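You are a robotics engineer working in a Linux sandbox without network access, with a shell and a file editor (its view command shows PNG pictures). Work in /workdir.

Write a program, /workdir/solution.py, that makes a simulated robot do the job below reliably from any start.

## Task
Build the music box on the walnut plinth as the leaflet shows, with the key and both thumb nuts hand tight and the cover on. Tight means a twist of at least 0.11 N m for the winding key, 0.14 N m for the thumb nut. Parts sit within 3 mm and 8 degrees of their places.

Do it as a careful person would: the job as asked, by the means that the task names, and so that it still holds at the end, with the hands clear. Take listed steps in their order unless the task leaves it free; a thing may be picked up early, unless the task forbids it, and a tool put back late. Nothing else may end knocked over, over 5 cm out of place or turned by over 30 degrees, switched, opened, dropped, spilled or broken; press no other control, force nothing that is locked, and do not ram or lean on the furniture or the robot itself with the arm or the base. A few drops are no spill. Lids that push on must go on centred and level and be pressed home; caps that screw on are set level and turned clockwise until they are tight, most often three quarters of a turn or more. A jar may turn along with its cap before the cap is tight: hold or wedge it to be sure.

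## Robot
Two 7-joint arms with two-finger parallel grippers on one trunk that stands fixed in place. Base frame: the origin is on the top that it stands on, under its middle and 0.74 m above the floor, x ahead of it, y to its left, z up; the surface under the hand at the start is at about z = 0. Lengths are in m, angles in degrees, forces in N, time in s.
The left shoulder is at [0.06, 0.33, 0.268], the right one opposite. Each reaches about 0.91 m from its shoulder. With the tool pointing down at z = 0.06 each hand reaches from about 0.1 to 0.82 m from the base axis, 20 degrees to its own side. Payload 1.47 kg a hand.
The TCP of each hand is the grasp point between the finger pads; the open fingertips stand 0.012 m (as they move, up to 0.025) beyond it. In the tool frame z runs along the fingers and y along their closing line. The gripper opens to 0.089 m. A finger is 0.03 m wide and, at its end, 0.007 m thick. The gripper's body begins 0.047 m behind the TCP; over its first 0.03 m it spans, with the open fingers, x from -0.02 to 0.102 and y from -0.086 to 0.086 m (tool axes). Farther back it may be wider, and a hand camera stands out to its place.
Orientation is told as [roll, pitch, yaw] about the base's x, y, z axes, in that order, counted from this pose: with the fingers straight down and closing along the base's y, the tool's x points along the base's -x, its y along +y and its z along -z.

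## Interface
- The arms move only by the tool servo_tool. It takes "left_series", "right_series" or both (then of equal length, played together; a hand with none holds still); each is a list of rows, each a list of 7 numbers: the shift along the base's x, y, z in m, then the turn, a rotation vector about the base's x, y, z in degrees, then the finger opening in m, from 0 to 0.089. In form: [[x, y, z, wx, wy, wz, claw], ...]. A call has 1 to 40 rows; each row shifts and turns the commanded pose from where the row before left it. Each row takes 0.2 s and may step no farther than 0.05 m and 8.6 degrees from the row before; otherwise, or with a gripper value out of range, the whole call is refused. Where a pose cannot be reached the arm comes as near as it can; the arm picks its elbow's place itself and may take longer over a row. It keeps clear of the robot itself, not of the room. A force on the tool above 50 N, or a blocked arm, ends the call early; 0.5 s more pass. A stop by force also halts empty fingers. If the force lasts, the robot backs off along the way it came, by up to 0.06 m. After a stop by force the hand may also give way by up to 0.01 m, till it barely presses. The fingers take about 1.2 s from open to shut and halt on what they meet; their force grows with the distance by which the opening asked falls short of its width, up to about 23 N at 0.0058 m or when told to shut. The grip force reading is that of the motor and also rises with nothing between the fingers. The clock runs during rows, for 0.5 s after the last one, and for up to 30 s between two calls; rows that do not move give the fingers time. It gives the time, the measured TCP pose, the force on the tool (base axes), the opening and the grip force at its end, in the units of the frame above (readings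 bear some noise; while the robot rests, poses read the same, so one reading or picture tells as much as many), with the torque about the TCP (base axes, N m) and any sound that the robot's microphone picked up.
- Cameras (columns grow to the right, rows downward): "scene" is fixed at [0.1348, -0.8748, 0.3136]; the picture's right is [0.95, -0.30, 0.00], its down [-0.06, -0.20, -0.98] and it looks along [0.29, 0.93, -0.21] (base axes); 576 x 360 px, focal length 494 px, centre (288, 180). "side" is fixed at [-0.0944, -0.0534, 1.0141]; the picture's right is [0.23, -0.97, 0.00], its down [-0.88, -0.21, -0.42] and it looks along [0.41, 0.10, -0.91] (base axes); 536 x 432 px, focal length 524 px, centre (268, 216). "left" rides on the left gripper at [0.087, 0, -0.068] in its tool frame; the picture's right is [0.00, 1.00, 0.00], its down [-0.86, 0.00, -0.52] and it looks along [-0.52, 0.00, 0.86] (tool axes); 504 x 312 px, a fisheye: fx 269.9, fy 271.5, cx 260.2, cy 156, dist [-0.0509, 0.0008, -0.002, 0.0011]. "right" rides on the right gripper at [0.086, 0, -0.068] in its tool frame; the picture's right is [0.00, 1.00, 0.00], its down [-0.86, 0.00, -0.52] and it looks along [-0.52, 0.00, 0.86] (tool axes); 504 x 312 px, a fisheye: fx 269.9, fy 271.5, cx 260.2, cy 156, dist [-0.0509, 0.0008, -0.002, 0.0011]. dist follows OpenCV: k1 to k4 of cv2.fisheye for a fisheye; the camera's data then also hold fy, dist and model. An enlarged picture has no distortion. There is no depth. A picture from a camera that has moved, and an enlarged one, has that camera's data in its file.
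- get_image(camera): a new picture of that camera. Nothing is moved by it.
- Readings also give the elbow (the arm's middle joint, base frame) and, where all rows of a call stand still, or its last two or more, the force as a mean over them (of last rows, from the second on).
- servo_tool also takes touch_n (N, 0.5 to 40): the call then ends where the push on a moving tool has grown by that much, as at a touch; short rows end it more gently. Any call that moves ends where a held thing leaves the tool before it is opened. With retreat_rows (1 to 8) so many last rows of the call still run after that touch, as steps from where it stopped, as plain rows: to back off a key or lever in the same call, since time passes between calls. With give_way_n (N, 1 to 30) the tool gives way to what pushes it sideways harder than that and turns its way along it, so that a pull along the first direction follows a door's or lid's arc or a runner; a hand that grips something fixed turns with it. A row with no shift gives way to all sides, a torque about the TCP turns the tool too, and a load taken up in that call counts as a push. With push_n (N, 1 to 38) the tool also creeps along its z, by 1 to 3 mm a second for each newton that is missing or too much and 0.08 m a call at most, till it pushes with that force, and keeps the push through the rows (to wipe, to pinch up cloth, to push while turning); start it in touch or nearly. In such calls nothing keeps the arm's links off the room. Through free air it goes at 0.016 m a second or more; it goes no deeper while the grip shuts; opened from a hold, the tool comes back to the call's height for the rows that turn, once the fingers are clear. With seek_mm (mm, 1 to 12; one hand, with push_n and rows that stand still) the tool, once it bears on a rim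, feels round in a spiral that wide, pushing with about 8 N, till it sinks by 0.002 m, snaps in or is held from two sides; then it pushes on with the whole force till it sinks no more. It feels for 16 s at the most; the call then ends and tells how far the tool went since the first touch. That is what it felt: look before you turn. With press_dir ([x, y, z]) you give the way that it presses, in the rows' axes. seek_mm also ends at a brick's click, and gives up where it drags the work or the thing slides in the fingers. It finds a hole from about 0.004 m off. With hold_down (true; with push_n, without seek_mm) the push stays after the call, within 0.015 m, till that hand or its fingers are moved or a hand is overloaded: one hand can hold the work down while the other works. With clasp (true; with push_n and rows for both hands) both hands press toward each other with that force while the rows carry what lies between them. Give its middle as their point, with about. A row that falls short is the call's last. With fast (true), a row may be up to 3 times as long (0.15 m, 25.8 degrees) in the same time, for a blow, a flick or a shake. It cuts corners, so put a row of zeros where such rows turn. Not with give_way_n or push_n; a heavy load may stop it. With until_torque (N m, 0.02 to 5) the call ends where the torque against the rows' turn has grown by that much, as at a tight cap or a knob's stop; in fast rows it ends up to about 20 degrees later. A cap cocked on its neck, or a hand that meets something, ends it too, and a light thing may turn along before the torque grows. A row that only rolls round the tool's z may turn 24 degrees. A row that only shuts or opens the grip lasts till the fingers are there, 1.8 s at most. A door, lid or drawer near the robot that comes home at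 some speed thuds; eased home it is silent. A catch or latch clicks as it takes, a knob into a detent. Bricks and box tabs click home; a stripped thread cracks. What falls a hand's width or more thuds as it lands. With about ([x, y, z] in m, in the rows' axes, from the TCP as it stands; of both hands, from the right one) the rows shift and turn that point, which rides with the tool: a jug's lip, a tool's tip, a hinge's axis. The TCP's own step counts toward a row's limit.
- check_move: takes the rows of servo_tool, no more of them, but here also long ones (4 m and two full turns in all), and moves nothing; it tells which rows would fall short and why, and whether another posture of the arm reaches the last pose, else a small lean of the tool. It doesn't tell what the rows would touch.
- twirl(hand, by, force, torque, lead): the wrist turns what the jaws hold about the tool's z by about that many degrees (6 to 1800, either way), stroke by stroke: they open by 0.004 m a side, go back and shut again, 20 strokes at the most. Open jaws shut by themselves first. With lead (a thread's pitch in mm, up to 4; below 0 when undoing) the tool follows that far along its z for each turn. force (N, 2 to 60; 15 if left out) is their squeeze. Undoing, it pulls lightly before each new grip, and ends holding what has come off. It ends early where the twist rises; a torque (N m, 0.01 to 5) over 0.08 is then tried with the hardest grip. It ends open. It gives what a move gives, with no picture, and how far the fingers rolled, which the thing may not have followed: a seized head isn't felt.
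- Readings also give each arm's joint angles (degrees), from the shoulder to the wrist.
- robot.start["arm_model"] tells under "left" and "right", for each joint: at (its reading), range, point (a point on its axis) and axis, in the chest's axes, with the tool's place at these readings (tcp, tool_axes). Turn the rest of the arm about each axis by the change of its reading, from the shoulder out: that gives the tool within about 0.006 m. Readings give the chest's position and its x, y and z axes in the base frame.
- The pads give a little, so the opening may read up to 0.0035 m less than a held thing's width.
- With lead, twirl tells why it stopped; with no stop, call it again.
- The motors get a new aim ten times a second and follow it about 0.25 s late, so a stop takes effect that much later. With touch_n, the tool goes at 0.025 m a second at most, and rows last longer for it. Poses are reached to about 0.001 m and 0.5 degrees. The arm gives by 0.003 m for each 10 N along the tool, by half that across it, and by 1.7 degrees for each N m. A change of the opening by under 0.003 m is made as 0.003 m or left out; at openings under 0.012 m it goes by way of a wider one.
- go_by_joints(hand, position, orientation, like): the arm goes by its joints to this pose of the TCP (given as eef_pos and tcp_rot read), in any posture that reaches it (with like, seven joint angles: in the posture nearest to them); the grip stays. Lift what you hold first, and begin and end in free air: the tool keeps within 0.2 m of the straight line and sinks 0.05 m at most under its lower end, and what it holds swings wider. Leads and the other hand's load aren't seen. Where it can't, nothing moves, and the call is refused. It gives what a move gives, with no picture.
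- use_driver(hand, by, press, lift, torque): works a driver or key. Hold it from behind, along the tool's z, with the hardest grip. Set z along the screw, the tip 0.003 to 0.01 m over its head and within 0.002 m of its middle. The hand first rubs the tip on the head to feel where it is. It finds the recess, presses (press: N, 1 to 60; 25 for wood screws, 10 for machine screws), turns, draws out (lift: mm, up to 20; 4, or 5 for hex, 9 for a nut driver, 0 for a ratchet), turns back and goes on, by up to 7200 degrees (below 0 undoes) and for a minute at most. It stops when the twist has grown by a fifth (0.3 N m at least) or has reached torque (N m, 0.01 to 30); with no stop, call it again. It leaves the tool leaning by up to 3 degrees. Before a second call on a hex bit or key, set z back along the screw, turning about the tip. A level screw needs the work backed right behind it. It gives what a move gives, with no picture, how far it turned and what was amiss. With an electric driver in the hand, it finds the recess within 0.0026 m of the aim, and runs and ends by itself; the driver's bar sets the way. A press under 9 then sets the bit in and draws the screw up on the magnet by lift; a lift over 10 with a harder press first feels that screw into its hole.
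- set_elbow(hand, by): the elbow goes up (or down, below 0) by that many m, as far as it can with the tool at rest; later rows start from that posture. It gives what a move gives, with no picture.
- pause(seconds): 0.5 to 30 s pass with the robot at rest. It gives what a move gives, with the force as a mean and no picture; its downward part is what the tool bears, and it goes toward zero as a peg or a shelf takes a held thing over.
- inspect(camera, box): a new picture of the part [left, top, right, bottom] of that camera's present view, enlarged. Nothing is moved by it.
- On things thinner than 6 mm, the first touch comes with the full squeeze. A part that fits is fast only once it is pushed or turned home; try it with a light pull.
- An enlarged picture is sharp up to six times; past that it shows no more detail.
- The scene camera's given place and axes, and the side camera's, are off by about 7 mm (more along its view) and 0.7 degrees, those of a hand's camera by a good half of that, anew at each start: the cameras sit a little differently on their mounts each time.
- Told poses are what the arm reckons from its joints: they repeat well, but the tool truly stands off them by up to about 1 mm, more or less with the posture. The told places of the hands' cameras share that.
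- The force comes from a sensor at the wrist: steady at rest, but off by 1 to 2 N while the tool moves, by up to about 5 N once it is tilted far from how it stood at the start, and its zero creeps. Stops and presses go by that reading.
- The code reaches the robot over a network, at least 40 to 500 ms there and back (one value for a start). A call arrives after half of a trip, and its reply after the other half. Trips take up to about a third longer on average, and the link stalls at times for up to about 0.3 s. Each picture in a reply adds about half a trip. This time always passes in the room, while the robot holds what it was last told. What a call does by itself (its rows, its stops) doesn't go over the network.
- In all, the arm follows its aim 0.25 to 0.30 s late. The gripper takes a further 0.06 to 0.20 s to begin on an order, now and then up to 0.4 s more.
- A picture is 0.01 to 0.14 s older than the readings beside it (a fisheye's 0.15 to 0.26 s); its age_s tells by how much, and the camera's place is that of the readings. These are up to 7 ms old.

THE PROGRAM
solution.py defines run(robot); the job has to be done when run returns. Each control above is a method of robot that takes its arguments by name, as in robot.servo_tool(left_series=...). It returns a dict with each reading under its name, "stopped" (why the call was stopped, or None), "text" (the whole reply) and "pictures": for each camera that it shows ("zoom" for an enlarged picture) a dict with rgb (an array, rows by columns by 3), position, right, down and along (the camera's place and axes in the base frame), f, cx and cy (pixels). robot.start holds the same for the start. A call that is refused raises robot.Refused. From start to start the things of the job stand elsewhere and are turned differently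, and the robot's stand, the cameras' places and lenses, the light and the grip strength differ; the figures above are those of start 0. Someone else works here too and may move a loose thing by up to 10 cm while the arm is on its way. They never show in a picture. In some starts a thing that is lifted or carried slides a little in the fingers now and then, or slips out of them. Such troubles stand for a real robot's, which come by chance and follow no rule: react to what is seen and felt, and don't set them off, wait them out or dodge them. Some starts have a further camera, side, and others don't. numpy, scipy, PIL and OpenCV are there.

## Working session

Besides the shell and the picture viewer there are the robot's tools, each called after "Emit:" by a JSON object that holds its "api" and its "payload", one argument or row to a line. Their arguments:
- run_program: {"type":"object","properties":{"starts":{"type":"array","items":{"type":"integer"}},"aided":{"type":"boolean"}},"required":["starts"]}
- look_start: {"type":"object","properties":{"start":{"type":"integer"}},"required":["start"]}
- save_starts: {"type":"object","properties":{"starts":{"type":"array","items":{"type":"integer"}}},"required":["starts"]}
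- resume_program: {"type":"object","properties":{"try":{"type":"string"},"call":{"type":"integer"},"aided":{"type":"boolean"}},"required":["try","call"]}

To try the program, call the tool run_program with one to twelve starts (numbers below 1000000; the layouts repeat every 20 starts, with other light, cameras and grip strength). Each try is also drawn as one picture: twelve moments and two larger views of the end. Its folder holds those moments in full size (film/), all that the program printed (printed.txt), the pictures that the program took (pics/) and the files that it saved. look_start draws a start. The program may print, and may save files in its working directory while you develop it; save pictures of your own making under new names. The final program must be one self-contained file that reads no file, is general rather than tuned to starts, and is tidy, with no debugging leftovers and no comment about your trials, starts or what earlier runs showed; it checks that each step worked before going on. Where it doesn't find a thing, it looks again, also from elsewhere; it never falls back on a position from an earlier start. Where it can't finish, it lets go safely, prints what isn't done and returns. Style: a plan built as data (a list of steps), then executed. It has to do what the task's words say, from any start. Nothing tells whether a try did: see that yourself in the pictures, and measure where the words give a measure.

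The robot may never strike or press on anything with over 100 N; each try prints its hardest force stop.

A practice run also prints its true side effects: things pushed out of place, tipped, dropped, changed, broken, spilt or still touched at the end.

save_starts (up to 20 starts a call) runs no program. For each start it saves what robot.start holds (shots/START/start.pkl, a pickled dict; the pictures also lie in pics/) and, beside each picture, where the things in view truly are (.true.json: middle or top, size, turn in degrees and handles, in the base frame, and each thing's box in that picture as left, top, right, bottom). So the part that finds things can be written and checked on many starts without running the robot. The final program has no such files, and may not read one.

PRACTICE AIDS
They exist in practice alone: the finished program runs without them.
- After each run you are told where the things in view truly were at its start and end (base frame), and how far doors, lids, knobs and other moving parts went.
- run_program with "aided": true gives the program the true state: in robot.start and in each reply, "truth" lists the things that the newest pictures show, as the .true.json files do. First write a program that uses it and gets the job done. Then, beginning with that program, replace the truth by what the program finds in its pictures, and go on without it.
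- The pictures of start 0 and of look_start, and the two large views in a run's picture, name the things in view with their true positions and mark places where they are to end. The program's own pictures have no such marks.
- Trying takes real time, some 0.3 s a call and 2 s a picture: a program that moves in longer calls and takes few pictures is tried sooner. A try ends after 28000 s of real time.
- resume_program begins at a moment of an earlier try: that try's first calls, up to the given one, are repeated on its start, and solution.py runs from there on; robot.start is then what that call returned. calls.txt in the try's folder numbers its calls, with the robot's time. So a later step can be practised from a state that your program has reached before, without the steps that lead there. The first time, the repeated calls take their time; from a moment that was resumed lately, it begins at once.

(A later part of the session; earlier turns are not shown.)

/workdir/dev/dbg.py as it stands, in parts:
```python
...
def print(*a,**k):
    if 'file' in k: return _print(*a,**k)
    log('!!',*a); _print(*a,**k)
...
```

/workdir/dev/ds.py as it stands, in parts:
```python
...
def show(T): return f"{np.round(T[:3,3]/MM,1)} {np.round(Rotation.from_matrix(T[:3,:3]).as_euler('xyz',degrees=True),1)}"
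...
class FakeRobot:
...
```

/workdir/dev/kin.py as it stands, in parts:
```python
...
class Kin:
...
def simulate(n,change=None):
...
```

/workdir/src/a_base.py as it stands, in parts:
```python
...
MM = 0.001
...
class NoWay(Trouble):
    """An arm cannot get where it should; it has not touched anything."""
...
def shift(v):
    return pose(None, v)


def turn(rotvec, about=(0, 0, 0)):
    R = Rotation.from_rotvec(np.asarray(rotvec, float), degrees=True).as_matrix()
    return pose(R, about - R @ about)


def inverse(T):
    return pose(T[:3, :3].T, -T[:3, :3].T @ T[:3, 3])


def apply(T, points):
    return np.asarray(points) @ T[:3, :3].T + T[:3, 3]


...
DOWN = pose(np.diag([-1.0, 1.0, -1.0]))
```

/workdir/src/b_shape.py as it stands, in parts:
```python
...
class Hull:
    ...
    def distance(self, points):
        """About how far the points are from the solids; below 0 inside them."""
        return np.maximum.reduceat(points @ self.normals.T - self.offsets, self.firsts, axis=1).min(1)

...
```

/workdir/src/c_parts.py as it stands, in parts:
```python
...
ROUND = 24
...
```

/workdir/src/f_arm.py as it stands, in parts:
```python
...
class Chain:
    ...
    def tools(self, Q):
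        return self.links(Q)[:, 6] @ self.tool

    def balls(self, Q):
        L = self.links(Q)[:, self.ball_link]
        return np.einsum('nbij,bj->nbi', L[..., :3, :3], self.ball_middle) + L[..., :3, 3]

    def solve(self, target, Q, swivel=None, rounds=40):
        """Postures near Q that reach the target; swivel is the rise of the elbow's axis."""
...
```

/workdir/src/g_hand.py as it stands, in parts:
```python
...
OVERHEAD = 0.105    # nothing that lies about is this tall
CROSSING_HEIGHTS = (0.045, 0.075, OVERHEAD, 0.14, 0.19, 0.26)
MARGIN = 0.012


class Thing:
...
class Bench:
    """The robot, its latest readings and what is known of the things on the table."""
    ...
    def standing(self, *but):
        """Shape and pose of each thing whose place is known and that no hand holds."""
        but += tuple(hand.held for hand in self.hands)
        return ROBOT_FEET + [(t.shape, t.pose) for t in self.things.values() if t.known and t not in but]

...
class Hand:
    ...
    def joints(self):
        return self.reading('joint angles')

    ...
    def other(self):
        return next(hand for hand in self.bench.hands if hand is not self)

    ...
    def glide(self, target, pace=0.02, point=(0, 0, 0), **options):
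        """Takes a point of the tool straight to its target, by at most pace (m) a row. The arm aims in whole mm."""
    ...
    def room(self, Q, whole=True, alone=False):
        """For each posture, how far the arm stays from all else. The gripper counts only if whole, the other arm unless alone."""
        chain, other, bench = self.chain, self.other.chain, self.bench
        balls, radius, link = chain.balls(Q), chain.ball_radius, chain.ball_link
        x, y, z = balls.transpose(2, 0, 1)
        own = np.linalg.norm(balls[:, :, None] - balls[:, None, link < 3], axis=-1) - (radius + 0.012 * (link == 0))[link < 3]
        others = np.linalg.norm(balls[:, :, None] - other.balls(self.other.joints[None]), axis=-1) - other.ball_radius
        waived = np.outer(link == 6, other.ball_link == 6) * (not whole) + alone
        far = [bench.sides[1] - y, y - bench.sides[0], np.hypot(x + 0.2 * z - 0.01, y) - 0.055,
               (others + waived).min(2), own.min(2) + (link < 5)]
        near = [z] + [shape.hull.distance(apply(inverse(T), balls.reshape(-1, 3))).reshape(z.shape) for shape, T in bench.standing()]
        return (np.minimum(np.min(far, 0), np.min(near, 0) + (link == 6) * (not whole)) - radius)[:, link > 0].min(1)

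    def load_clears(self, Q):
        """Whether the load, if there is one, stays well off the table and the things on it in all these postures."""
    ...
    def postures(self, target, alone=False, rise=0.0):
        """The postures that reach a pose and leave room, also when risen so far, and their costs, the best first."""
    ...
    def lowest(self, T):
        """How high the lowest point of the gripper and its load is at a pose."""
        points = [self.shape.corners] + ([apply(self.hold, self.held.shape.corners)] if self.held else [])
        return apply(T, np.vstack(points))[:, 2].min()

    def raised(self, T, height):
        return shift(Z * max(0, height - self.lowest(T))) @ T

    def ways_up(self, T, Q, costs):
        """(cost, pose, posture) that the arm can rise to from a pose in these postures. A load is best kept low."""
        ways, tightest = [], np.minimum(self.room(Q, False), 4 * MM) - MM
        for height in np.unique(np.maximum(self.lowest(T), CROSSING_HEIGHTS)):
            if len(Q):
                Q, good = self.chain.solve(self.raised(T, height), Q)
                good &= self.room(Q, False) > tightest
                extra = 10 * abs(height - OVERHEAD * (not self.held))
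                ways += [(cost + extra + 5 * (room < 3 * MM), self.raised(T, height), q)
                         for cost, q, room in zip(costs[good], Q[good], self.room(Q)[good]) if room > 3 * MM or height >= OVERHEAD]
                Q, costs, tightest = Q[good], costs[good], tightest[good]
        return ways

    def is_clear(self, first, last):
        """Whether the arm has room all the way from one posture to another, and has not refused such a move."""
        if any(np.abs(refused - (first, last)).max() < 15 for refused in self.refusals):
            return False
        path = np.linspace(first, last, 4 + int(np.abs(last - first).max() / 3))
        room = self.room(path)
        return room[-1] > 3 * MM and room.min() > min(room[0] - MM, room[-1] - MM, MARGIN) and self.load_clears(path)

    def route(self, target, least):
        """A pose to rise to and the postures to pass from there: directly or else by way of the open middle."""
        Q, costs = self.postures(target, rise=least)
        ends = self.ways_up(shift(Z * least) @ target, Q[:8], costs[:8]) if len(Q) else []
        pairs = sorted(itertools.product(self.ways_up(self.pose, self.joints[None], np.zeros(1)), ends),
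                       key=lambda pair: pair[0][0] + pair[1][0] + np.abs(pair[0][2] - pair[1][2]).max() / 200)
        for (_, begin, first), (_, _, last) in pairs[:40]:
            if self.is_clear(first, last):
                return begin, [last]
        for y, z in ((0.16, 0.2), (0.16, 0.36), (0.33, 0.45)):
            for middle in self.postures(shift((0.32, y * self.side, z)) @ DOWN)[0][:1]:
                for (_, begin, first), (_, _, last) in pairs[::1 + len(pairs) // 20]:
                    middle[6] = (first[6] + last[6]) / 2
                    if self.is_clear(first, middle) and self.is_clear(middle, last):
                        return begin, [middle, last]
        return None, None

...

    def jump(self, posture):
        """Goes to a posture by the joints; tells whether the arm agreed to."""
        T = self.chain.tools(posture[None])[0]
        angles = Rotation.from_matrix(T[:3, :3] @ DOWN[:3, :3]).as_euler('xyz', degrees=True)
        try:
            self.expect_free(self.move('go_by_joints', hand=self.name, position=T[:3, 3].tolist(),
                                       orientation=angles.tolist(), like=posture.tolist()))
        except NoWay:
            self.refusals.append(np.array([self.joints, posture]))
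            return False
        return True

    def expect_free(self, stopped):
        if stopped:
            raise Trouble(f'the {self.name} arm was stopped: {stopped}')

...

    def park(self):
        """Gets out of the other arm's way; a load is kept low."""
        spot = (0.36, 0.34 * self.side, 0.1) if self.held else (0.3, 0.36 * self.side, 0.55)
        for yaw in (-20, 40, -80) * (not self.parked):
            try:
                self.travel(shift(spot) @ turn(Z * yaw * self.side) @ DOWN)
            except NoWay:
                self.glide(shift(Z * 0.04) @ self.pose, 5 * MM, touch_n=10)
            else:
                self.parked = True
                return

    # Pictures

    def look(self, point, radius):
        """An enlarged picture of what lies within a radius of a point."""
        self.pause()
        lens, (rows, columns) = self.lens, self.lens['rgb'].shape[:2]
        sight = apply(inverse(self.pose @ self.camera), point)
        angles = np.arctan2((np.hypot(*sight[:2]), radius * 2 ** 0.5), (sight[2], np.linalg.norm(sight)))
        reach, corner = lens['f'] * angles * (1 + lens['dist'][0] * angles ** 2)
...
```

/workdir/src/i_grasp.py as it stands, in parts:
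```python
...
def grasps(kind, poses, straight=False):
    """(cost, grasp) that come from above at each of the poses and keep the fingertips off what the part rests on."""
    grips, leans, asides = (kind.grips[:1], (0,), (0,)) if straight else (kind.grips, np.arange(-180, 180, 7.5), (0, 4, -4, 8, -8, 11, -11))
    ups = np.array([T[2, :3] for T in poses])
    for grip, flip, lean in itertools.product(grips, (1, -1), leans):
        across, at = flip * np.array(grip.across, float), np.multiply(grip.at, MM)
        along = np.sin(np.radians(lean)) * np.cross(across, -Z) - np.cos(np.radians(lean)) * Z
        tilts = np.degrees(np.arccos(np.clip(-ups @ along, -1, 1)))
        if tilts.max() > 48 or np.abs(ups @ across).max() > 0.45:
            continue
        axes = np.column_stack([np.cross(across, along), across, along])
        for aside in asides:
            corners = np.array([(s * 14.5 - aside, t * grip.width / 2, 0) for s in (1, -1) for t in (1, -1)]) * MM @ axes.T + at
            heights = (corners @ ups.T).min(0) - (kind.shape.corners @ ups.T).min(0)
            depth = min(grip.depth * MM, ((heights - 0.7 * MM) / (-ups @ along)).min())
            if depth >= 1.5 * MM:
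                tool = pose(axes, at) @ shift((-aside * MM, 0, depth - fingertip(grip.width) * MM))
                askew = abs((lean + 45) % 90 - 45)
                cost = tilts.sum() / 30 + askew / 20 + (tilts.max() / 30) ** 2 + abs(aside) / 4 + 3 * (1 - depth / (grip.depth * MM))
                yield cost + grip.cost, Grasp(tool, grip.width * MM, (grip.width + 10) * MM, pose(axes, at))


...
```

```bash
cd /workdir && cat > dev/x6.py <<'E'
exec(open('/workdir/dev/ds.py').read())
b=Bench(FakeRobot('/workdir/runs/030_start100'))
print(b.sides)
for h in b.hands:
    print(h.name,h.chain.limits.T,h.chain.axes.round(2).tolist())
    for q in ((85,-10,-85,60,0,120,0),(85,0,-85,60,0,120,0),(80,0,-90,60,0,120,0),(70,0,-70,70,0,110,0),(60,0,-60,70,0,110,0),(45,0,-45,70,0,110,0),(0,0,0,70,0,110,0),(85,5,-70,60,0,120,0),(85,5,-85,60,0,120,0),(85,10,-85,60,0,120,0)):
        q=np.array([q],float); B=h.chain.balls(q)[0]; print(h.name,q,show(h.chain.tools(q)[0]),'room %.0f'%(1e3*h.room(q)[0]),'link1',B[h.chain.ball_link==1][0],'y',np.abs(B[:,1]).min().round(2),np.abs(B[:,1]).max().round(2),'zmax',B[:,2].max().round(2))
E
OMP_NUM_THREADS=1 python3 dev/x6.py
```

```text
(-0.75, np.float64(0.5098999321974687))
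left [[-175. -116. -175.   -3. -175.  -95. -175.]
 [ 175.  118.  175.  181.  175.  178.  175.]] [[0.0, 0.0, -1.0], [0.0, 1.0, 0.0], [-0.0, -0.0, -1.0], [0.0, 1.0, -0.0], [-0.0, -0.0, -1.0], [0.0, 1.0, -0.0], [-0.0, -0.0, -1.0]]
left [[ 85. -10. -85.  60.   0. 120.   0.]] [442.2 379.7 554. ] [170.   -0.9   0.1] room -23 link1 [-0.02  0.32  0.27] y 0.32 0.49 zmax 0.81
left [[ 85.   0. -85.  60.   0. 120.   0.]] [446.6 330.  552.4] [-180.    0.   -0.] room 49 link1 [-0.02  0.32  0.27] y 0.26 0.42 zmax 0.81
left [[ 80.   0. -90.  60.   0. 120.   0.]] [440.7 397.1 552.4] [-180.    0.   10.] room 25 link1 [-0.02  0.32  0.27] y 0.32 0.46 zmax 0.81
left [[ 70.   0. -70.  70.   0. 110.   0.]] [484.1 330.  504. ] [-180.    0.   -0.] room 49 link1 [-0.01  0.3   0.27] y 0.26 0.42 zmax 0.77
left [[ 60.   0. -60.  70.   0. 110.   0.]] [484.1 330.  504. ] [-180.    0.   -0.] room 49 link1 [-0.01  0.29  0.27] y 0.26 0.42 zmax 0.77
left [[ 45.   0. -45.  70.   0. 110.   0.]] [484.1 330.  504. ] [-180.    0.   -0.] room 49 link1 [0.   0.27 0.27] y 0.26 0.42 zmax 0.77
left [[  0.   0.   0.  70.   0. 110.   0.]] [484.1 330.  504. ] [-180.    0.   -0.] room 49 link1 [0.06 0.25 0.27] y 0.25 0.42 zmax 0.77
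left [[ 85.   5. -70.  60.   0. 120.   0.]] [435.5 205.8 539.8] [-175.3    1.7  -14.9] room 70 link1 [-0.02  0.32  0.27] y 0.14 0.37 zmax 0.8
left [[ 85.   5. -85.  60.   0. 120.   0.]] [448.7 305.4 548.4] [-175.     0.4    0. ] room 70 link1 [-0.02  0.32  0.27] y 0.23 0.39 zmax 0.81
left [[ 85.  10. -85.  60.   0. 120.   0.]] [450.8 281.3 542.3] [-170.     0.9    0.1] room 70 link1 [-0.02  0.32  0.27] y 0.21 0.36 zmax 0.8
right [[-175. -116. -175.   -3. -175.  -95. -175.]
 [ 175.  118.  175.  181.  175.  178.  175.]] [[0.0, 0.0, 1.0], [0.0, 1.0, 0.0], [-0.0, 0.0, 1.0], [0.0, 1.0, 0.0], [0.0, 0.0, 1.0], [0.0, 1.0, -0.0], [0.0, -0.0, 1.0]]
right [[ 85. -10. -85.  60.   0. 120.   0.]] [ 442.3 -379.8  554. ] [-170.    -0.9   -0.1] room 70 link1 [-0.02 -0.32  0.27] y 0.32 0.49 zmax 0.81
right [[ 85.   0. -85.  60.   0. 120.   0.]] [ 446.6 -330.   552.5] [180.   0.  -0.] room 70 link1 [-0.02 -0.32  0.27] y 0.26 0.41 zmax 0.81
right [[ 80.   0. -90.  60.   0. 120.   0.]] [ 440.7 -397.2  552.5] [180.   0. -10.] room 70 link1 [-0.02 -0.32  0.27] y 0.32 0.46 zmax 0.81
right [[ 70.   0. -70.  70.   0. 110.   0.]] [ 484.1 -330.   504.1] [180.   0.  -0.] room 70 link1 [-0.02 -0.3   0.27] y 0.26 0.41 zmax 0.77
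right [[ 60.   0. -60.  70.   0. 110.   0.]] [ 484.1 -330.   504.1] [180.   0.  -0.] room 70 link1 [-0.01 -0.29  0.27] y 0.26 0.41 zmax 0.77
right [[ 45.   0. -45.  70.   0. 110.   0.]] [ 484.1 -330.   504.1] [180.   0.  -0.] room 70 link1 [ 0.   -0.27  0.27] y 0.26 0.41 zmax 0.77
right [[  0.   0.   0.  70.   0. 110.   0.]] [ 484.1 -330.   504.1] [180.   0.  -0.] room 70 link1 [ 0.06 -0.25  0.27] y 0.25 0.41 zmax 0.77
right [[ 85.   5. -70.  60.   0. 120.   0.]] [ 435.6 -205.8  539.9] [175.3   1.7  14.9] room 70 link1 [-0.02 -0.32  0.27] y 0.14 0.37 zmax 0.8
right [[ 85.   5. -85.  60.   0. 120.   0.]] [ 448.8 -305.5  548.5] [175.    0.4  -0. ] room 70 link1 [-0.02 -0.32  0.27] y 0.23 0.39 zmax 0.81
right [[ 85.  10. -85.  60.   0. 120.   0.]] [ 450.9 -281.3  542.3] [170.    0.9  -0.1] room 70 link1 [-0.02 -0.32  0.27] y 0.21 0.36 zmax 0.8
```

```bash
cd /workdir && python3 - <<'E'
import re
p='src/g_hand.py'; s=open(p).read()
s=s.replace("""MARGIN = 0.012
""","""MARGIN = 0.012
PARKED = np.array([85.0, 0, -85, 60, 0, 120, 0])    # high up, with the shoulder turned out of the other arm's way
""")
s=s.replace('''The gripper counts only if whole, the other arm unless alone."""''','''The gripper counts only if whole. Alone, the other arm counts as parked."""''')
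s=s.replace("""        others = np.linalg.norm(balls[:, :, None] - other.balls(self.other.joints[None]), axis=-1) - other.ball_radius
        waived = np.outer(link == 6, other.ball_link == 6) * (not whole) + alone
""","""        others = other.balls((PARKED if alone else self.other.joints)[None])
        others = np.linalg.norm(balls[:, :, None] - others, axis=-1) - other.ball_radius
        waived = np.outer(link == 6, other.ball_link == 6) * (not whole)
""")
a=s.index("    def route(self, target, least):"); b=s.index("    def jump(self, posture):")
s=s[:a]+'''    def route(self, ends):
        """A pose to rise to and the postures to pass from there to one of the ends: directly or else by way of the open middle."""
        pairs = sorted(itertools.product(self.ways_up(self.pose, self.joints[None], np.zeros(1)), ends),
                       key=lambda pair: pair[0][0] + pair[1][0] + np.abs(pair[0][1] - pair[1][1]).max() / 200)
        for (_, first), (_, last) in pairs[:40]:
            if self.is_clear(first, last):
                return [first, last]
        for y, z in ((0.16, 0.2), (0.16, 0.36), (0.33, 0.45)):
            for middle in self.postures(shift((0.32, y * self.side, z)) @ DOWN)[0][:1]:
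                for (_, first), (_, last) in pairs[::1 + len(pairs) // 20]:
                    middle[6] = (first[6] + last[6]) / 2
                    if self.is_clear(first, middle) and self.is_clear(middle, last):
                        return [first, middle, last]
        return None

    def cross(self, ends):
        """Rises and crosses over by the joints to one of the ends, (cost, posture); tells whether it got there."""
        self.refusals = []
        while len(self.refusals) < 8 and (postures := self.route(ends)):
            rise = np.diff(self.chain.tools(np.array([self.joints, postures[0]]))[:, 2, 3]).item()
            if rise > 2 * MM:
                self.expect_free(self.glide(shift(Z * rise) @ self.pose))
            if all(map(self.jump, postures[1:])):
                return True
        return False

    def ends_over(self, target, least=0.0):
        Q, costs = self.postures(target, rise=least)
        return self.ways_up(shift(Z * least) @ target, Q[:8], costs[:8])

    def travel(self, target, least=0.0):
        """Arrives at or straight above the target, at least so far above."""
        if not self.cross(self.ends_over(target, least)):
            self.failures.append(target)
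            raise NoWay(f'the {self.name} arm finds no free way')

'''+s[b:]
a=s.index("    def park(self):"); b=s.index("    # Pictures")
s=s[:a]+'''    def park(self):
        """Gets out of the other arm's way; a load is kept low."""
        for yaw in (-20, 40, -80) * (not self.parked):
            if self.held:
                self.parked = self.cross(self.ends_over(shift((0.36, 0.34 * self.side, 0.1)) @ turn(Z * yaw * self.side) @ DOWN))
            else:
                self.parked = self.cross([(0, np.array([*PARKED[:6], roll])) for roll in (-90, 0, 90)])
            if self.parked:
                return
            self.glide(shift(Z * 0.04) @ self.pose, 5 * MM, touch_n=10)

'''+s[b:]
a=s.index("    def ways_up("); b=s.index("    def is_clear(")
s=s[:a]+'''    def ways_up(self, T, Q, costs):
        """(cost, posture) that the arm can rise to from a pose in these postures. A load is best kept low."""
        ways = []
        for height in np.unique(np.maximum(self.lowest(T), CROSSING_HEIGHTS)):
            if not len(Q):
                break
            tightest = np.minimum(self.room(Q, False), 4 * MM) - 0.5 * MM
            Q, good = self.chain.solve(self.raised(T, height), Q)
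            good &= self.room(Q, False) > tightest
            Q, costs, extra = Q[good], costs[good], 10 * abs(height - OVERHEAD * (not self.held))
            ways += [(cost + extra + 5 * (room < 3 * MM), q)
                     for cost, q, room in zip(costs, Q, self.room(Q)) if room > 3 * MM or height >= OVERHEAD]
        return ways

'''+s[b:]
open(p,'w').write(s)
p='src/i_grasp.py'; s=open(p).read()
s=s.replace("for grip, flip, lean in itertools.product(grips, (1, -1), leans):","for grip, flip, lean in itertools.product(grips, (1,) if kind.folds == ROUND else (1, -1), leans):")
open(p,'w').write(s)
E
grep -n "present_poses" src/*.py; (OMP_NUM_THREADS=1 timeout 560 python3 dev/kin.py 0 2 4 6 8 > /tmp/k0.txt 2>&1 & OMP_NUM_THREADS=1 timeout 560 python3 dev/kin.py 3 11 1 5 7 > /tmp/k1.txt 2>&1; wait); cat /tmp/k0.txt /tmp/k1.txt
```

```text
src/i_grasp.py:105:    options = [(cost, Hold(hand, grasp, start)) for start in present_poses(thing)
src/i_grasp.py:137:    firsts = [(cost, Hold(hand, grasp, start)) for start in present_poses(thing) for cost, grasp in grasps(thing.kind, [start])]
src/i_grasp.py:150:def present_poses(thing):
src/i_grasp.py:194:               for at in present_poses(thing) for cost, grasp in grasps(thing.kind, [at], straight=True)]
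0 87s bedp:l0l0(0s) barr:l23l23(16s) key:r8l0*(7s) key:r8l0*(7s) key:l1r0*(9s) cyli:r0r0(0s) gove:r0r0(5s) comb:r0r0(0s) nut:r0r0(1s) nut:r15r15(6s) cove:r0r0(0s)
     While mounting the winding key: the right arm finds no free way.
     While mounting the winding key: the right arm finds no free way.
2 142s bedp:l0l0(0s) barr:l23l23(20s) key:r9l0*(7s) cyli:r15r0(1s) gove:r0r0(6s) gove:r0r0(6s) gove:r0r0(9s) gove:r0r0(8s) gove:r23r23(10s) gove:r23r23(10s) gove:r23r23(11s)
     While mounting the governor: the right arm finds no free way.
     While mounting the governor: the right arm finds no free way.
     While mounting the governor: the right arm finds no free way.
     While mounting the governor: the right arm finds no free way.
     While mounting the governor: the right arm finds no free way.
     While mounting the governor: the right arm finds no free way.
     While mounting the governor: the right arm finds no free way.
     FAILED mounting the governor
4 120s bedp:l0l0(0s) barr:l15l15(14s) key:r8l0*(8s) cyli:r0r0(0s) gove:r0r0(4s) gove:r0r0(5s) gove:r15r15(9s) gove:r0r0(9s) gove:r15r15(9s) comb:r0r0(0s) nut:r0r0(1s) nut:r15r15(8s) cove:r0r0(0s)
     While mounting the governor: the right arm finds no free way.
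     While mounting the governor: the right arm finds no free way.
     While mounting the governor: the right arm finds no free way.
     While mounting the governor: the right arm finds no free way.
6 119s bedp:l0l0(0s) barr:l15l15(13s) key:l25r0*(7s) cyli:r0r0(0s) gove:r0r0(6s) gove:r0r0(6s) gove:r15r15(7s) gove:r23r23(12s) comb:r0r0(1s) nut:r15r15(4s) nut:r15r15(8s) cove:r0r0(0s)
     While mounting the governor: the right arm finds no free way.
     While mounting the governor: the right arm finds no free way.
     While mounting the governor: the right arm finds no free way.
3 162s bedp:r0r0(0s) barr:r0r0(16s) barr:r0r0(17s) barr:r0r0(17s) barr:r0r0(17s) barr:r0r0(16s) barr:r0r0(16s) barr:r0r0(19s)
     While mounting the spring barrel: the right arm finds no free way.
     While mounting the spring barrel: the right arm finds no free way.
     While mounting the spring barrel: the right arm finds no free way.
     While mounting the spring barrel: the right arm finds no free way.
     While mounting the spring barrel: the right arm finds no free way.
     While mounting the spring barrel: the right arm finds no free way.
     While mounting the spring barrel: the right arm finds no free way.
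     FAILED mounting the spring barrel
11 65s bedp:r0r0(0s) barr:l15l15(14s) key:l0r0*(8s) cyli:l0l0(4s) gove:l8l8(2s) comb:r0r0(1s) nut:r0r0(1s) nut:r15r15(6s) cove:r0r0(0s)
1 61s bedp:l0l0(0s) barr:l23l22(22s) key:r7l0*(7s) cyli:r0r0(0s) gove:l8l8(2s) comb:r0r0(0s) nut:r0r0(1s) nut:r8r8(4s) cove:r0r0(0s)
5 172s bedp:l0l0(0s) barr:l0l0(0s) key:l1r0*(10s) cyli:r0r0(0s) gove:r0r0(7s) gove:r0r0(8s) gove:r0r0(9s) gove:r23r23(14s) gove:r23r23(15s) gove:r0r0(15s) gove:l30l30(22s) comb:r0r0(0s) nut:r8r8(7s) nut:r8r8(2s) cove:r0r0(0s)
     While mounting the governor: the right arm finds no free way.
     While mounting the governor: the right arm finds no free way.
     While mounting the governor: the right arm finds no free way.
     While mounting the governor: the right arm finds no free way.
     While mounting the governor: the right arm finds no free way.
     While mounting the governor: the right arm finds no free way.
7 65s bedp:l0l0(0s) barr:l8l8(12s) key:l0r0*(10s) cyli:NONE(2s) cyli:NONE(2s) cyli:NONE(2s) cyli:NONE(2s) cyli:NONE(2s) cyli:NONE(2s) cyli:NONE(2s)
     While mounting the cylinder: neither hand can take the cylinder.
     While mounting the cylinder: neither hand can take the cylinder.
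     While mounting the cylinder: neither hand can take the cylinder.
     While mounting the cylinder: neither hand can take the cylinder.
     While mounting the cylinder: neither hand can take the cylinder.
     While mounting the cylinder: neither hand can take the cylinder.
     While mounting the cylinder: neither hand can take the cylinder.
     FAILED mounting the cylinder
```

```bash
cd /workdir && cat > dev/x5.py <<'E'
__name__='x'; exec(open('/workdir/dev/kin.py').read())
W=lambda *a: sys.stdout.write(' '.join(map(str,a))+'\n')
def why(self,q,whole=True,alone=False):
    chain,other,bench=self.chain,self.other.chain,self.bench
    B=chain.balls(q[None])[0]; r=chain.ball_radius; link=chain.ball_link; x,y,z=B.T
    O=other.balls((PARKED if alone else self.other.joints)[None])[0]
    own=np.linalg.norm(B[:,None]-B[None,link<3],axis=-1)-(r+0.012*(link==0))[link<3]
    D=np.linalg.norm(B[:,None]-O,axis=-1)-other.ball_radius
    terms={'wallL':bench.sides[1]-y,'wallR':y-bench.sides[0],'trunk':np.hypot(x+0.2*z-0.01,y)-0.055,'other':D.min(1),'own':own.min(1)+(link<5),'table':z+(link==6)*(not whole)}
    names={id(t.shape):n for n,t in bench.things.items()}
    for k,(sh,T) in enumerate(bench.standing()): terms[names.get(id(sh),'foot%d'%k)]=sh.hull.distance(apply(inverse(T),B))+(link==6)*(not whole)
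    v={k:np.where(link>0,t-r,9) for k,t in terms.items()}; k=min(v,key=lambda k:v[k].min())
    return f'{k} link{link[v[k].argmin()]} {v[k].min()*1e3:.0f}'+(f' vs link{other.ball_link[D[v[k].argmin()].argmin()]}' if k=='other' else '')
_travel=Hand.travel
def travel(self,target,least=0.0):
    try: _travel(self,target,least)
    except NoWay:
        if least or self.held:
            W(self.bench.robot.step,self.name,'held',self.held and self.held.name,show(target),'least',least,'q',self.joints.round(),why(self,self.joints),'other q',self.other.joints.round())
            Q,c=self.postures(target,rise=least); W('postures',len(Q),[(q.round().tolist(),why(self,q,False)) for q in Q[:3]])
            ends=self.ends_over(target,least); W('ends',len(ends),[(round(c,1),q.round().tolist(),why(self,q)) for c,q in ends[:4]])
            ups=self.ways_up(self.pose,self.joints[None],np.zeros(1)); W('ups',len(ups),[(round(c,1),q.round().tolist(),why(self,q)) for c,q in ups[:4]])
            if ends and ups:
                path=np.linspace(ups[-1][1],ends[0][1],12); W([why(self,q) for q in path],self.load_clears(path))
            sys.exit()
        raise
Hand.travel=travel
if __name__=='x' and len(sys.argv)>1 and sys.argv[0].endswith('x5.py'): simulate(int(sys.argv[1]))
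E
(OMP_NUM_THREADS=1 python3 dev/x5.py 0; OMP_NUM_THREADS=1 python3 dev/x5.py 3) > /tmp/k0.txt 2>&1 & OMP_NUM_THREADS=1 python3 dev/x5.py 2; wait; cat /tmp/k0.txt
```

```text
mounting the governor right held None [ 99.  175.   30.9] [180.   0.  24.] least 0.04 q [ 85.   0. -85.  60.   0. 120. -90.] foot1 link1 70 other q [ 31. -57.  37. 148.  17.  99. 139.]
postures 0 []
ends 0 []
ups 1 [(np.float64(4.4), [85.0, 0.0, -85.0, 60.0, 0.0, 120.0, -90.0], 'foot1 link1 70')]
mounting the winding key right held None [244.3 154.1  34.7] [ 180.     8.5 -146. ] least 0.04 q [ 85.   0. -85.  60.   0. 120. -90.] foot1 link1 70 other q [ 10. -47.  22. 151.  17.  75.  51.]
postures 0 []
ends 0 []
ups 1 [(np.float64(4.4), [85.0, 0.0, -85.0, 60.0, 0.0, 120.0, -90.0], 'foot1 link1 70')]
mounting the spring barrel right held None [189.  234.   32.6] [180.   0.   7.] least 0.04 q [ 85.   0. -85.  60.   0. 120. -90.] foot1 link1 70 other q [  9. -50.  28. 149.   9.  95. 144.]
postures 0 []
ends 0 []
ups 1 [(np.float64(4.4), [85.0, 0.0, -85.0, 60.0, 0.0, 120.0, -90.0], 'foot1 link1 70')]
```

```bash
cd /workdir && cat >> dev/x5.py <<'E'
E
python3 - <<'E'
p='/workdir/dev/x5.py'; s=open(p).read()
s=s.replace("if __name__=='x' and","""_park=Hand.park
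def park(self):
    q=self.joints; _park(self)
    if not self.parked:
        W(self.bench.robot.step,'PARK FAILS',self.name,q.round(),why(self,q),'now',self.joints.round(),why(self,self.joints),'other',self.other.joints.round())
        path=np.linspace(self.joints,[*PARKED[:6],90],12); W([why(self,q) for q in path]); sys.exit()
Hand.park=park
if __name__=='x' and""")
open(p,'w').write(s)
E
(OMP_NUM_THREADS=1 python3 dev/x5.py 0; OMP_NUM_THREADS=1 python3 dev/x5.py 3) > /tmp/k0.txt 2>&1 & OMP_NUM_THREADS=1 python3 dev/x5.py 2; wait; cat /tmp/k0.txt
```

```text
mounting the governor PARK FAILS left [ 32. -51.  50. 163.  28.  78. 141.] own link6 35 now [ 31. -57.  37. 148.  17.  99. 139.] wallL link3 5 other [ 85.   0. -85.  60.   0. 120. -90.]
['wallL link3 5', 'wallL link3 -12', 'wallL link3 -23', 'wallL link3 -29', 'wallL link3 -31', 'wallL link3 -28', 'wallL link3 -22', 'wallL link3 -13', 'wallL link3 -2', 'wallL link3 13', 'wallL link3 29', 'wallL link3 50']
mounting the winding key PARK FAILS left [ 12. -37.  30. 166.  23.  50.  51.] spring barrel link6 61 now [ 10. -47.  22. 151.  17.  75.  51.] wallL link3 44 other [ 85.   0. -85.  60.   0. 120. -90.]
['wallL link3 44', 'wallL link3 18', 'wallL link3 -2', 'wallL link3 -15', 'wallL link3 -23', 'wallL link3 -25', 'wallL link3 -22', 'wallL link3 -15', 'wallL link3 -5', 'wallL link3 5', 'wallL link3 22', 'wallL link3 45']
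mounting the spring barrel PARK FAILS left [ 10. -42.  37. 164.  16.  72. 147.] own link6 40 now [  9. -50.  28. 149.   9.  95. 144.] wallL link3 47 other [ 85.   0. -85.  60.   0. 120. -90.]
['wallL link3 47', 'wallL link3 18', 'wallL link3 -4', 'wallL link3 -19', 'wallL link3 -28', 'wallL link3 -31', 'wallL link3 -29', 'wallL link3 -23', 'wallL link3 -12', 'wallL link3 -1', 'wallL link3 16', 'wallL link3 39']
```

```bash
cd /workdir && cat > dev/x6.py <<'E'
exec(open('/workdir/dev/ds.py').read())
b=Bench(FakeRobot('/workdir/runs/030_start100'))
h=b.hands[0]
for y, z in ((0.16, 0.2), (0.16, 0.36), (0.33, 0.45)): print(h.postures(shift((0.32,y,z))@DOWN,True)[0][:2].round())
for q in ((30,-25,0,145,0,60,0),(30,-25,0,115,0,90,0),(0,0,0,80,0,100,0)): q=np.array([q],float); print(q,show(h.chain.tools(q)[0]),h.room(q,True,True))
E
OMP_NUM_THREADS=1 python3 dev/x6.py
```

```text
[[   9.  -33.   22.  149.   13.   62. -158.]
 [  -1.  -35.   31.  149.   20.   64. -164.]]
[[   3.  -35.   20.  124.   12.   89. -160.]
 [  18.  -33.   11.  124.    6.   88. -153.]]
[[-53. -44.  26. 110.  19. 110. 153.]
 [-72. -51.  31. 109.  26. 116. 141.]]
[[ 30. -25.   0. 145.   0.  60.   0.]] [350.4 162.5 204.7] [-180.    0.  -30.] [0.02]
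[[ 30. -25.   0. 115.   0.  90.   0.]] [356.6 158.9 386.3] [-180.    0.  -30.] [0.02]
[[  0.   0.   0.  80.   0. 100.   0.]] [512.6 330.  449.9] [-180.    0.   -0.] [0.05]
```

```bash
cd /workdir && python3 - <<'E'
p='src/g_hand.py'; s=open(p).read()
s=s.replace("""PARKED = np.array([85.0, 0, -85, 60, 0, 120, 0])    # high up, with the shoulder turned out of the other arm's way
""","""
# Postures without their last joint: high up with the shoulder turned out of the other arm's way, and some in the open.
PARKED = (85, 0, -85, 60, 0, 120)
WAYPOINTS = ((5, -33, 25, 149, 15, 62), (5, -35, 20, 124, 12, 89), (0, 0, 0, 80, 0, 100))
""")
s=s.replace("others = other.balls((PARKED if alone else self.other.joints)[None])","others = other.balls(np.array([(*PARKED, 0) if alone else self.other.joints]))")
s=s.replace("np.array([*PARKED[:6], roll])","np.array([*PARKED, roll], float)")
a=s.index("        for y, z in ((0.16, 0.2)"); b=s.index("        return None\n\n    def cross")
s=s[:a]+'''        for waypoint, ((_, first), (_, last)) in itertools.product(WAYPOINTS, pairs[::1 + len(pairs) // 20]):
            middle = np.array([*waypoint, (first[6] + last[6]) / 2])
            if self.is_clear(first, middle) and self.is_clear(middle, last):
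                return [first, middle, last]
'''+s[b:]
s=s.replace('"""A pose to rise to and the postures to pass from there to one of the ends: directly or else by way of the open middle."""','"""The posture to rise to and those to pass from there to one of the ends, directly or else by a waypoint."""')
open(p,'w').write(s)
p='/workdir/dev/x5.py'; s=open(p).read()
s=s.replace("other.balls((PARKED if alone else self.other.joints)[None])","other.balls(np.array([(*PARKED,0) if alone else self.other.joints]))")
open(p,'w').write(s)
E
(OMP_NUM_THREADS=1 timeout 560 python3 dev/kin.py 0 2 4 6 8 10 12 > /tmp/k0.txt 2>&1 & OMP_NUM_THREADS=1 timeout 560 python3 dev/kin.py 3 5 9 13 14 15 16 > /tmp/k1.txt 2>&1; wait); cat /tmp/k0.txt /tmp/k1.txt
```

```text
0 58s bedp:l0l0(0s) barr:l23l23(15s) key:r8l0*(7s) cyli:r0r0(0s) gove:r0r0(4s) comb:r0r0(0s) nut:r0r0(1s) nut:r15r15(5s) cove:r0r0(0s)
2 75s bedp:l0l0(0s) barr:l23l23(19s) key:r9l0*(7s) cyli:r15r0(1s) gove:r0r0(5s) comb:r0r0(1s) nut:r0r0(0s) nut:r15r15(14s) cove:r0r0(0s)
4 55s bedp:l0l0(0s) barr:l15l15(13s) key:r8l0*(7s) cyli:r0r0(0s) gove:r0r0(4s) comb:r0r0(0s) nut:r0r0(0s) nut:r15r15(6s) cove:r0r0(0s)
6 63s bedp:l0l0(0s) barr:l15l15(12s) key:l25r0*(7s) cyli:r0r0(0s) gove:r0r0(6s) comb:r0r0(1s) nut:r15r15(4s) nut:r15r15(7s) cove:r0r0(0s)
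8 70s bedp:l0l0(0s) barr:l23l23(22s) key:l17r0*(8s) cyli:r0r0(0s) gove:l15l15(3s) comb:r0r0(0s) nut:r8r8(4s) nut:r15r15(7s) cove:r0r0(0s)
10 74s bedp:l0l0(0s) barr:l23l23(21s) key:l1r0*(9s) cyli:r15r0(0s) gove:l23l23(2s) comb:r0r0(1s) nut:r8r8(7s) nut:r15r15(8s) cove:r0r0(0s)
12 78s bedp:l0l0(0s) barr:r0r0(29s) key:r0l0*(9s) cyli:r0r0(0s) gove:r0r0(4s) comb:r0r0(0s) nut:r8r8(4s) nut:r8r8(3s) cove:r0r0(0s)
3 73s bedp:r0r0(0s) barr:r0r0(15s) key:r0r0(0s) cyli:NONE(3s) cyli:NONE(3s) cyli:NONE(3s) cyli:NONE(3s) cyli:NONE(3s) cyli:NONE(3s) cyli:NONE(3s)
     While mounting the cylinder: neither hand can take the cylinder.
     While mounting the cylinder: neither hand can take the cylinder.
     While mounting the cylinder: neither hand can take the cylinder.
     While mounting the cylinder: neither hand can take the cylinder.
     While mounting the cylinder: neither hand can take the cylinder.
     While mounting the cylinder: neither hand can take the cylinder.
     While mounting the cylinder: neither hand can take the cylinder.
     FAILED mounting the cylinder
5 49s bedp:l0l0(0s) barr:l0l0(0s) key:l1r0*(9s) cyli:r0r0(0s) gove:r0r0(6s) comb:r0r0(0s) nut:r8r8(6s) nut:r8r8(2s) cove:r0r0(0s)
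9 79s bedp:l0l0(0s) barr:r0r0(22s) key:l15r0*(9s) cyli:r0r0(0s) gove:l8l8(2s) comb:r0r0(1s) nut:r23r23(11s) nut:r23r23(11s) cove:r0r0(0s)
13 101s bedp:l0l0(4s) barr:l8l8(17s) key:l1r0*(9s) cyli:l21l15(0s) gove:r15r15(10s) gove:r15r15(10s) gove:r30r30(16s) comb:r0r0(0s) nut:r0r0(1s) nut:r8r8(3s) cove:r0r0(0s)
     While mounting the governor: the right arm finds no free way.
     While mounting the governor: the right arm finds no free way.
     mounting the bedplate: left room -11
     mounting the bedplate: left room -33
     mounting the bedplate: left room -37
14 59s bedp:l0l0(0s) barr:l22l23(21s) key:r15l0*(6s) cyli:r0r0(0s) gove:l8l8(1s) comb:r0r0(0s) nut:r0r0(1s) nut:r15r15(7s) cove:r0r0(0s)
15 39s bedp:l0l0(0s) barr:l0l0(0s) key:r0l0*(7s) cyli:r15r0(0s) gove:l23l23(2s) comb:r0r0(1s) nut:r0r0(1s) nut:r15r15(6s) cove:r0r0(0s)
16 72s bedp:l0l0(0s) barr:r0r0(28s) key:r0l0*(7s) cyli:NONE(2s) cyli:NONE(2s) cyli:NONE(1s) cyli:NONE(2s) cyli:NONE(2s) cyli:NONE(1s) cyli:NONE(2s)
     While mounting the cylinder: neither hand can take the cylinder.
     While mounting the cylinder: neither hand can take the cylinder.
     While mounting the cylinder: neither hand can take the cylinder.
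     While mounting the cylinder: neither hand can take the cylinder.
     While mounting the cylinder: neither hand can take the cylinder.
     While mounting the cylinder: neither hand can take the cylinder.
     While mounting the cylinder: neither hand can take the cylinder.
     FAILED mounting the cylinder
```

```bash
cd /workdir && python3 - <<'E'
p='src/i_grasp.py'; s=open(p).read()
s=s.replace("for grip, flip, lean in itertools.product(grips, (1,) if kind.folds == ROUND else (1, -1), leans):","""flips = (1,) if kind.folds == ROUND and kind.axis is Z else (1, -1)
    for grip, flip, lean in itertools.product(grips, flips, leans):""")
open(p,'w').write(s)
p='dev/x5.py'; s=open(p).read()
s=s.replace("_park=Hand.park","""_set=Kin.set
def kset(s,h,q):
    q0=h.joints; _set(s,h,q)
    if h.room(q[None],False)[0]<0: W('ROOM',s.step,h.name,q0.round(),q.round(),why(h,q,False),show(h.pose),[f.name for f in __import__('traceback').extract_stack()[-10:-3]])
Kin.set=kset
_park=Hand.park""")
open(p,'w').write(s)
E
OMP_NUM_THREADS=1 python3 dev/x5.py 13 > /tmp/k0.txt 2>&1 & OMP_NUM_THREADS=1 timeout 560 python3 dev/kin.py 3 7 16 17; wait; cat /tmp/k0.txt
```

```text
3 108s bedp:r0r0(0s) barr:r0r0(15s) key:r0r0(0s) cyli:NONE(6s) cyli:NONE(5s) cyli:NONE(5s) cyli:NONE(6s) cyli:NONE(5s) cyli:NONE(5s) cyli:NONE(6s)
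     While mounting the cylinder: neither hand can take the cylinder.
     While mounting the cylinder: neither hand can take the cylinder.
     While mounting the cylinder: neither hand can take the cylinder.
     While mounting the cylinder: neither hand can take the cylinder.
     While mounting the cylinder: neither hand can take the cylinder.
     While mounting the cylinder: neither hand can take the cylinder.
     While mounting the cylinder: neither hand can take the cylinder.
     FAILED mounting the cylinder
7 86s bedp:l0l0(0s) barr:l8l8(12s) key:l0r0*(10s) cyli:NONE(4s) cyli:NONE(3s) cyli:NONE(3s) cyli:NONE(3s) cyli:NONE(3s) cyli:NONE(3s) cyli:NONE(3s)
     While mounting the cylinder: neither hand can take the cylinder.
     While mounting the cylinder: neither hand can take the cylinder.
     While mounting the cylinder: neither hand can take the cylinder.
     While mounting the cylinder: neither hand can take the cylinder.
     While mounting the cylinder: neither hand can take the cylinder.
     While mounting the cylinder: neither hand can take the cylinder.
     While mounting the cylinder: neither hand can take the cylinder.
     FAILED mounting the cylinder
16 91s bedp:l0l0(0s) barr:r0r0(30s) key:r0l0*(8s) cyli:NONE(3s) cyli:NONE(3s) cyli:NONE(3s) cyli:NONE(3s) cyli:NONE(3s) cyli:NONE(3s) cyli:NONE(3s)
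     While mounting the cylinder: neither hand can take the cylinder.
     While mounting the cylinder: neither hand can take the cylinder.
     While mounting the cylinder: neither hand can take the cylinder.
     While mounting the cylinder: neither hand can take the cylinder.
     While mounting the cylinder: neither hand can take the cylinder.
     While mounting the cylinder: neither hand can take the cylinder.
     While mounting the cylinder: neither hand can take the cylinder.
     FAILED mounting the cylinder
17 68s bedp:l0l0(0s) barr:l15l15(20s) key:r18l0*(10s) cyli:r8r8(2s) gove:l23l23(2s) comb:r0r0(0s) nut:r0r0(0s) nut:r15r15(6s) cove:r0r0(0s)
ROOM mounting the bedplate left [-92.   3.  84. 149.  -6.  31.  31.] [-77.  11.  67. 148. -22.  29.  43.] wallL link3 -33 [429.5 377.9  60. ] [180.  -0.  34.] ['close_on', 'close_on', 'lower', 'lower', 'glide', 'play', 'move']
ROOM mounting the bedplate left [-77.  11.  67. 148. -22.  29.  43.] [-75.  12.  65. 148. -24.  28.  44.] wallL link3 -37 [429.5 377.9  39. ] [180.  -0.  34.] ['close_on', 'close_on', 'lower', 'lower', 'glide', 'play', 'move']
ROOM mounting the bedplate left [-75.  12.  65. 148. -24.  28.  44.] [-75.  12.  65. 148. -24.  28.  44.] wallL link3 -37 [429.5 377.9  35. ] [180.  -0.  34.] ['pick', 'grip', 'close_on', 'close_on', 'open_to', 'play', 'move']
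ROOM mounting the bedplate left [-75.  12.  65. 148. -24.  28.  44.] [-86.   6.  78. 149. -12.  31.  35.] wallL link3 -11 [429.5 377.9  35. ] [180.  -0.  34.] ['fetch', 'pick', 'lower', 'lower', 'glide', 'play', 'move']
mounting the governor right held None [192.5 322.9  28.5] [180.  15. -77.] least 0.04 q [ 85.   0. -85.  60.   0. 120.  90.] foot1 link1 70 other q [ 85.   0. -85.  60.   0. 120. -90.]
postures 0 []
ends 0 []
ups 1 [(np.float64(4.2), [85.0, 0.0, -85.0, 60.0, 0.0, 120.0, 90.0], 'foot1 link1 70')]
```

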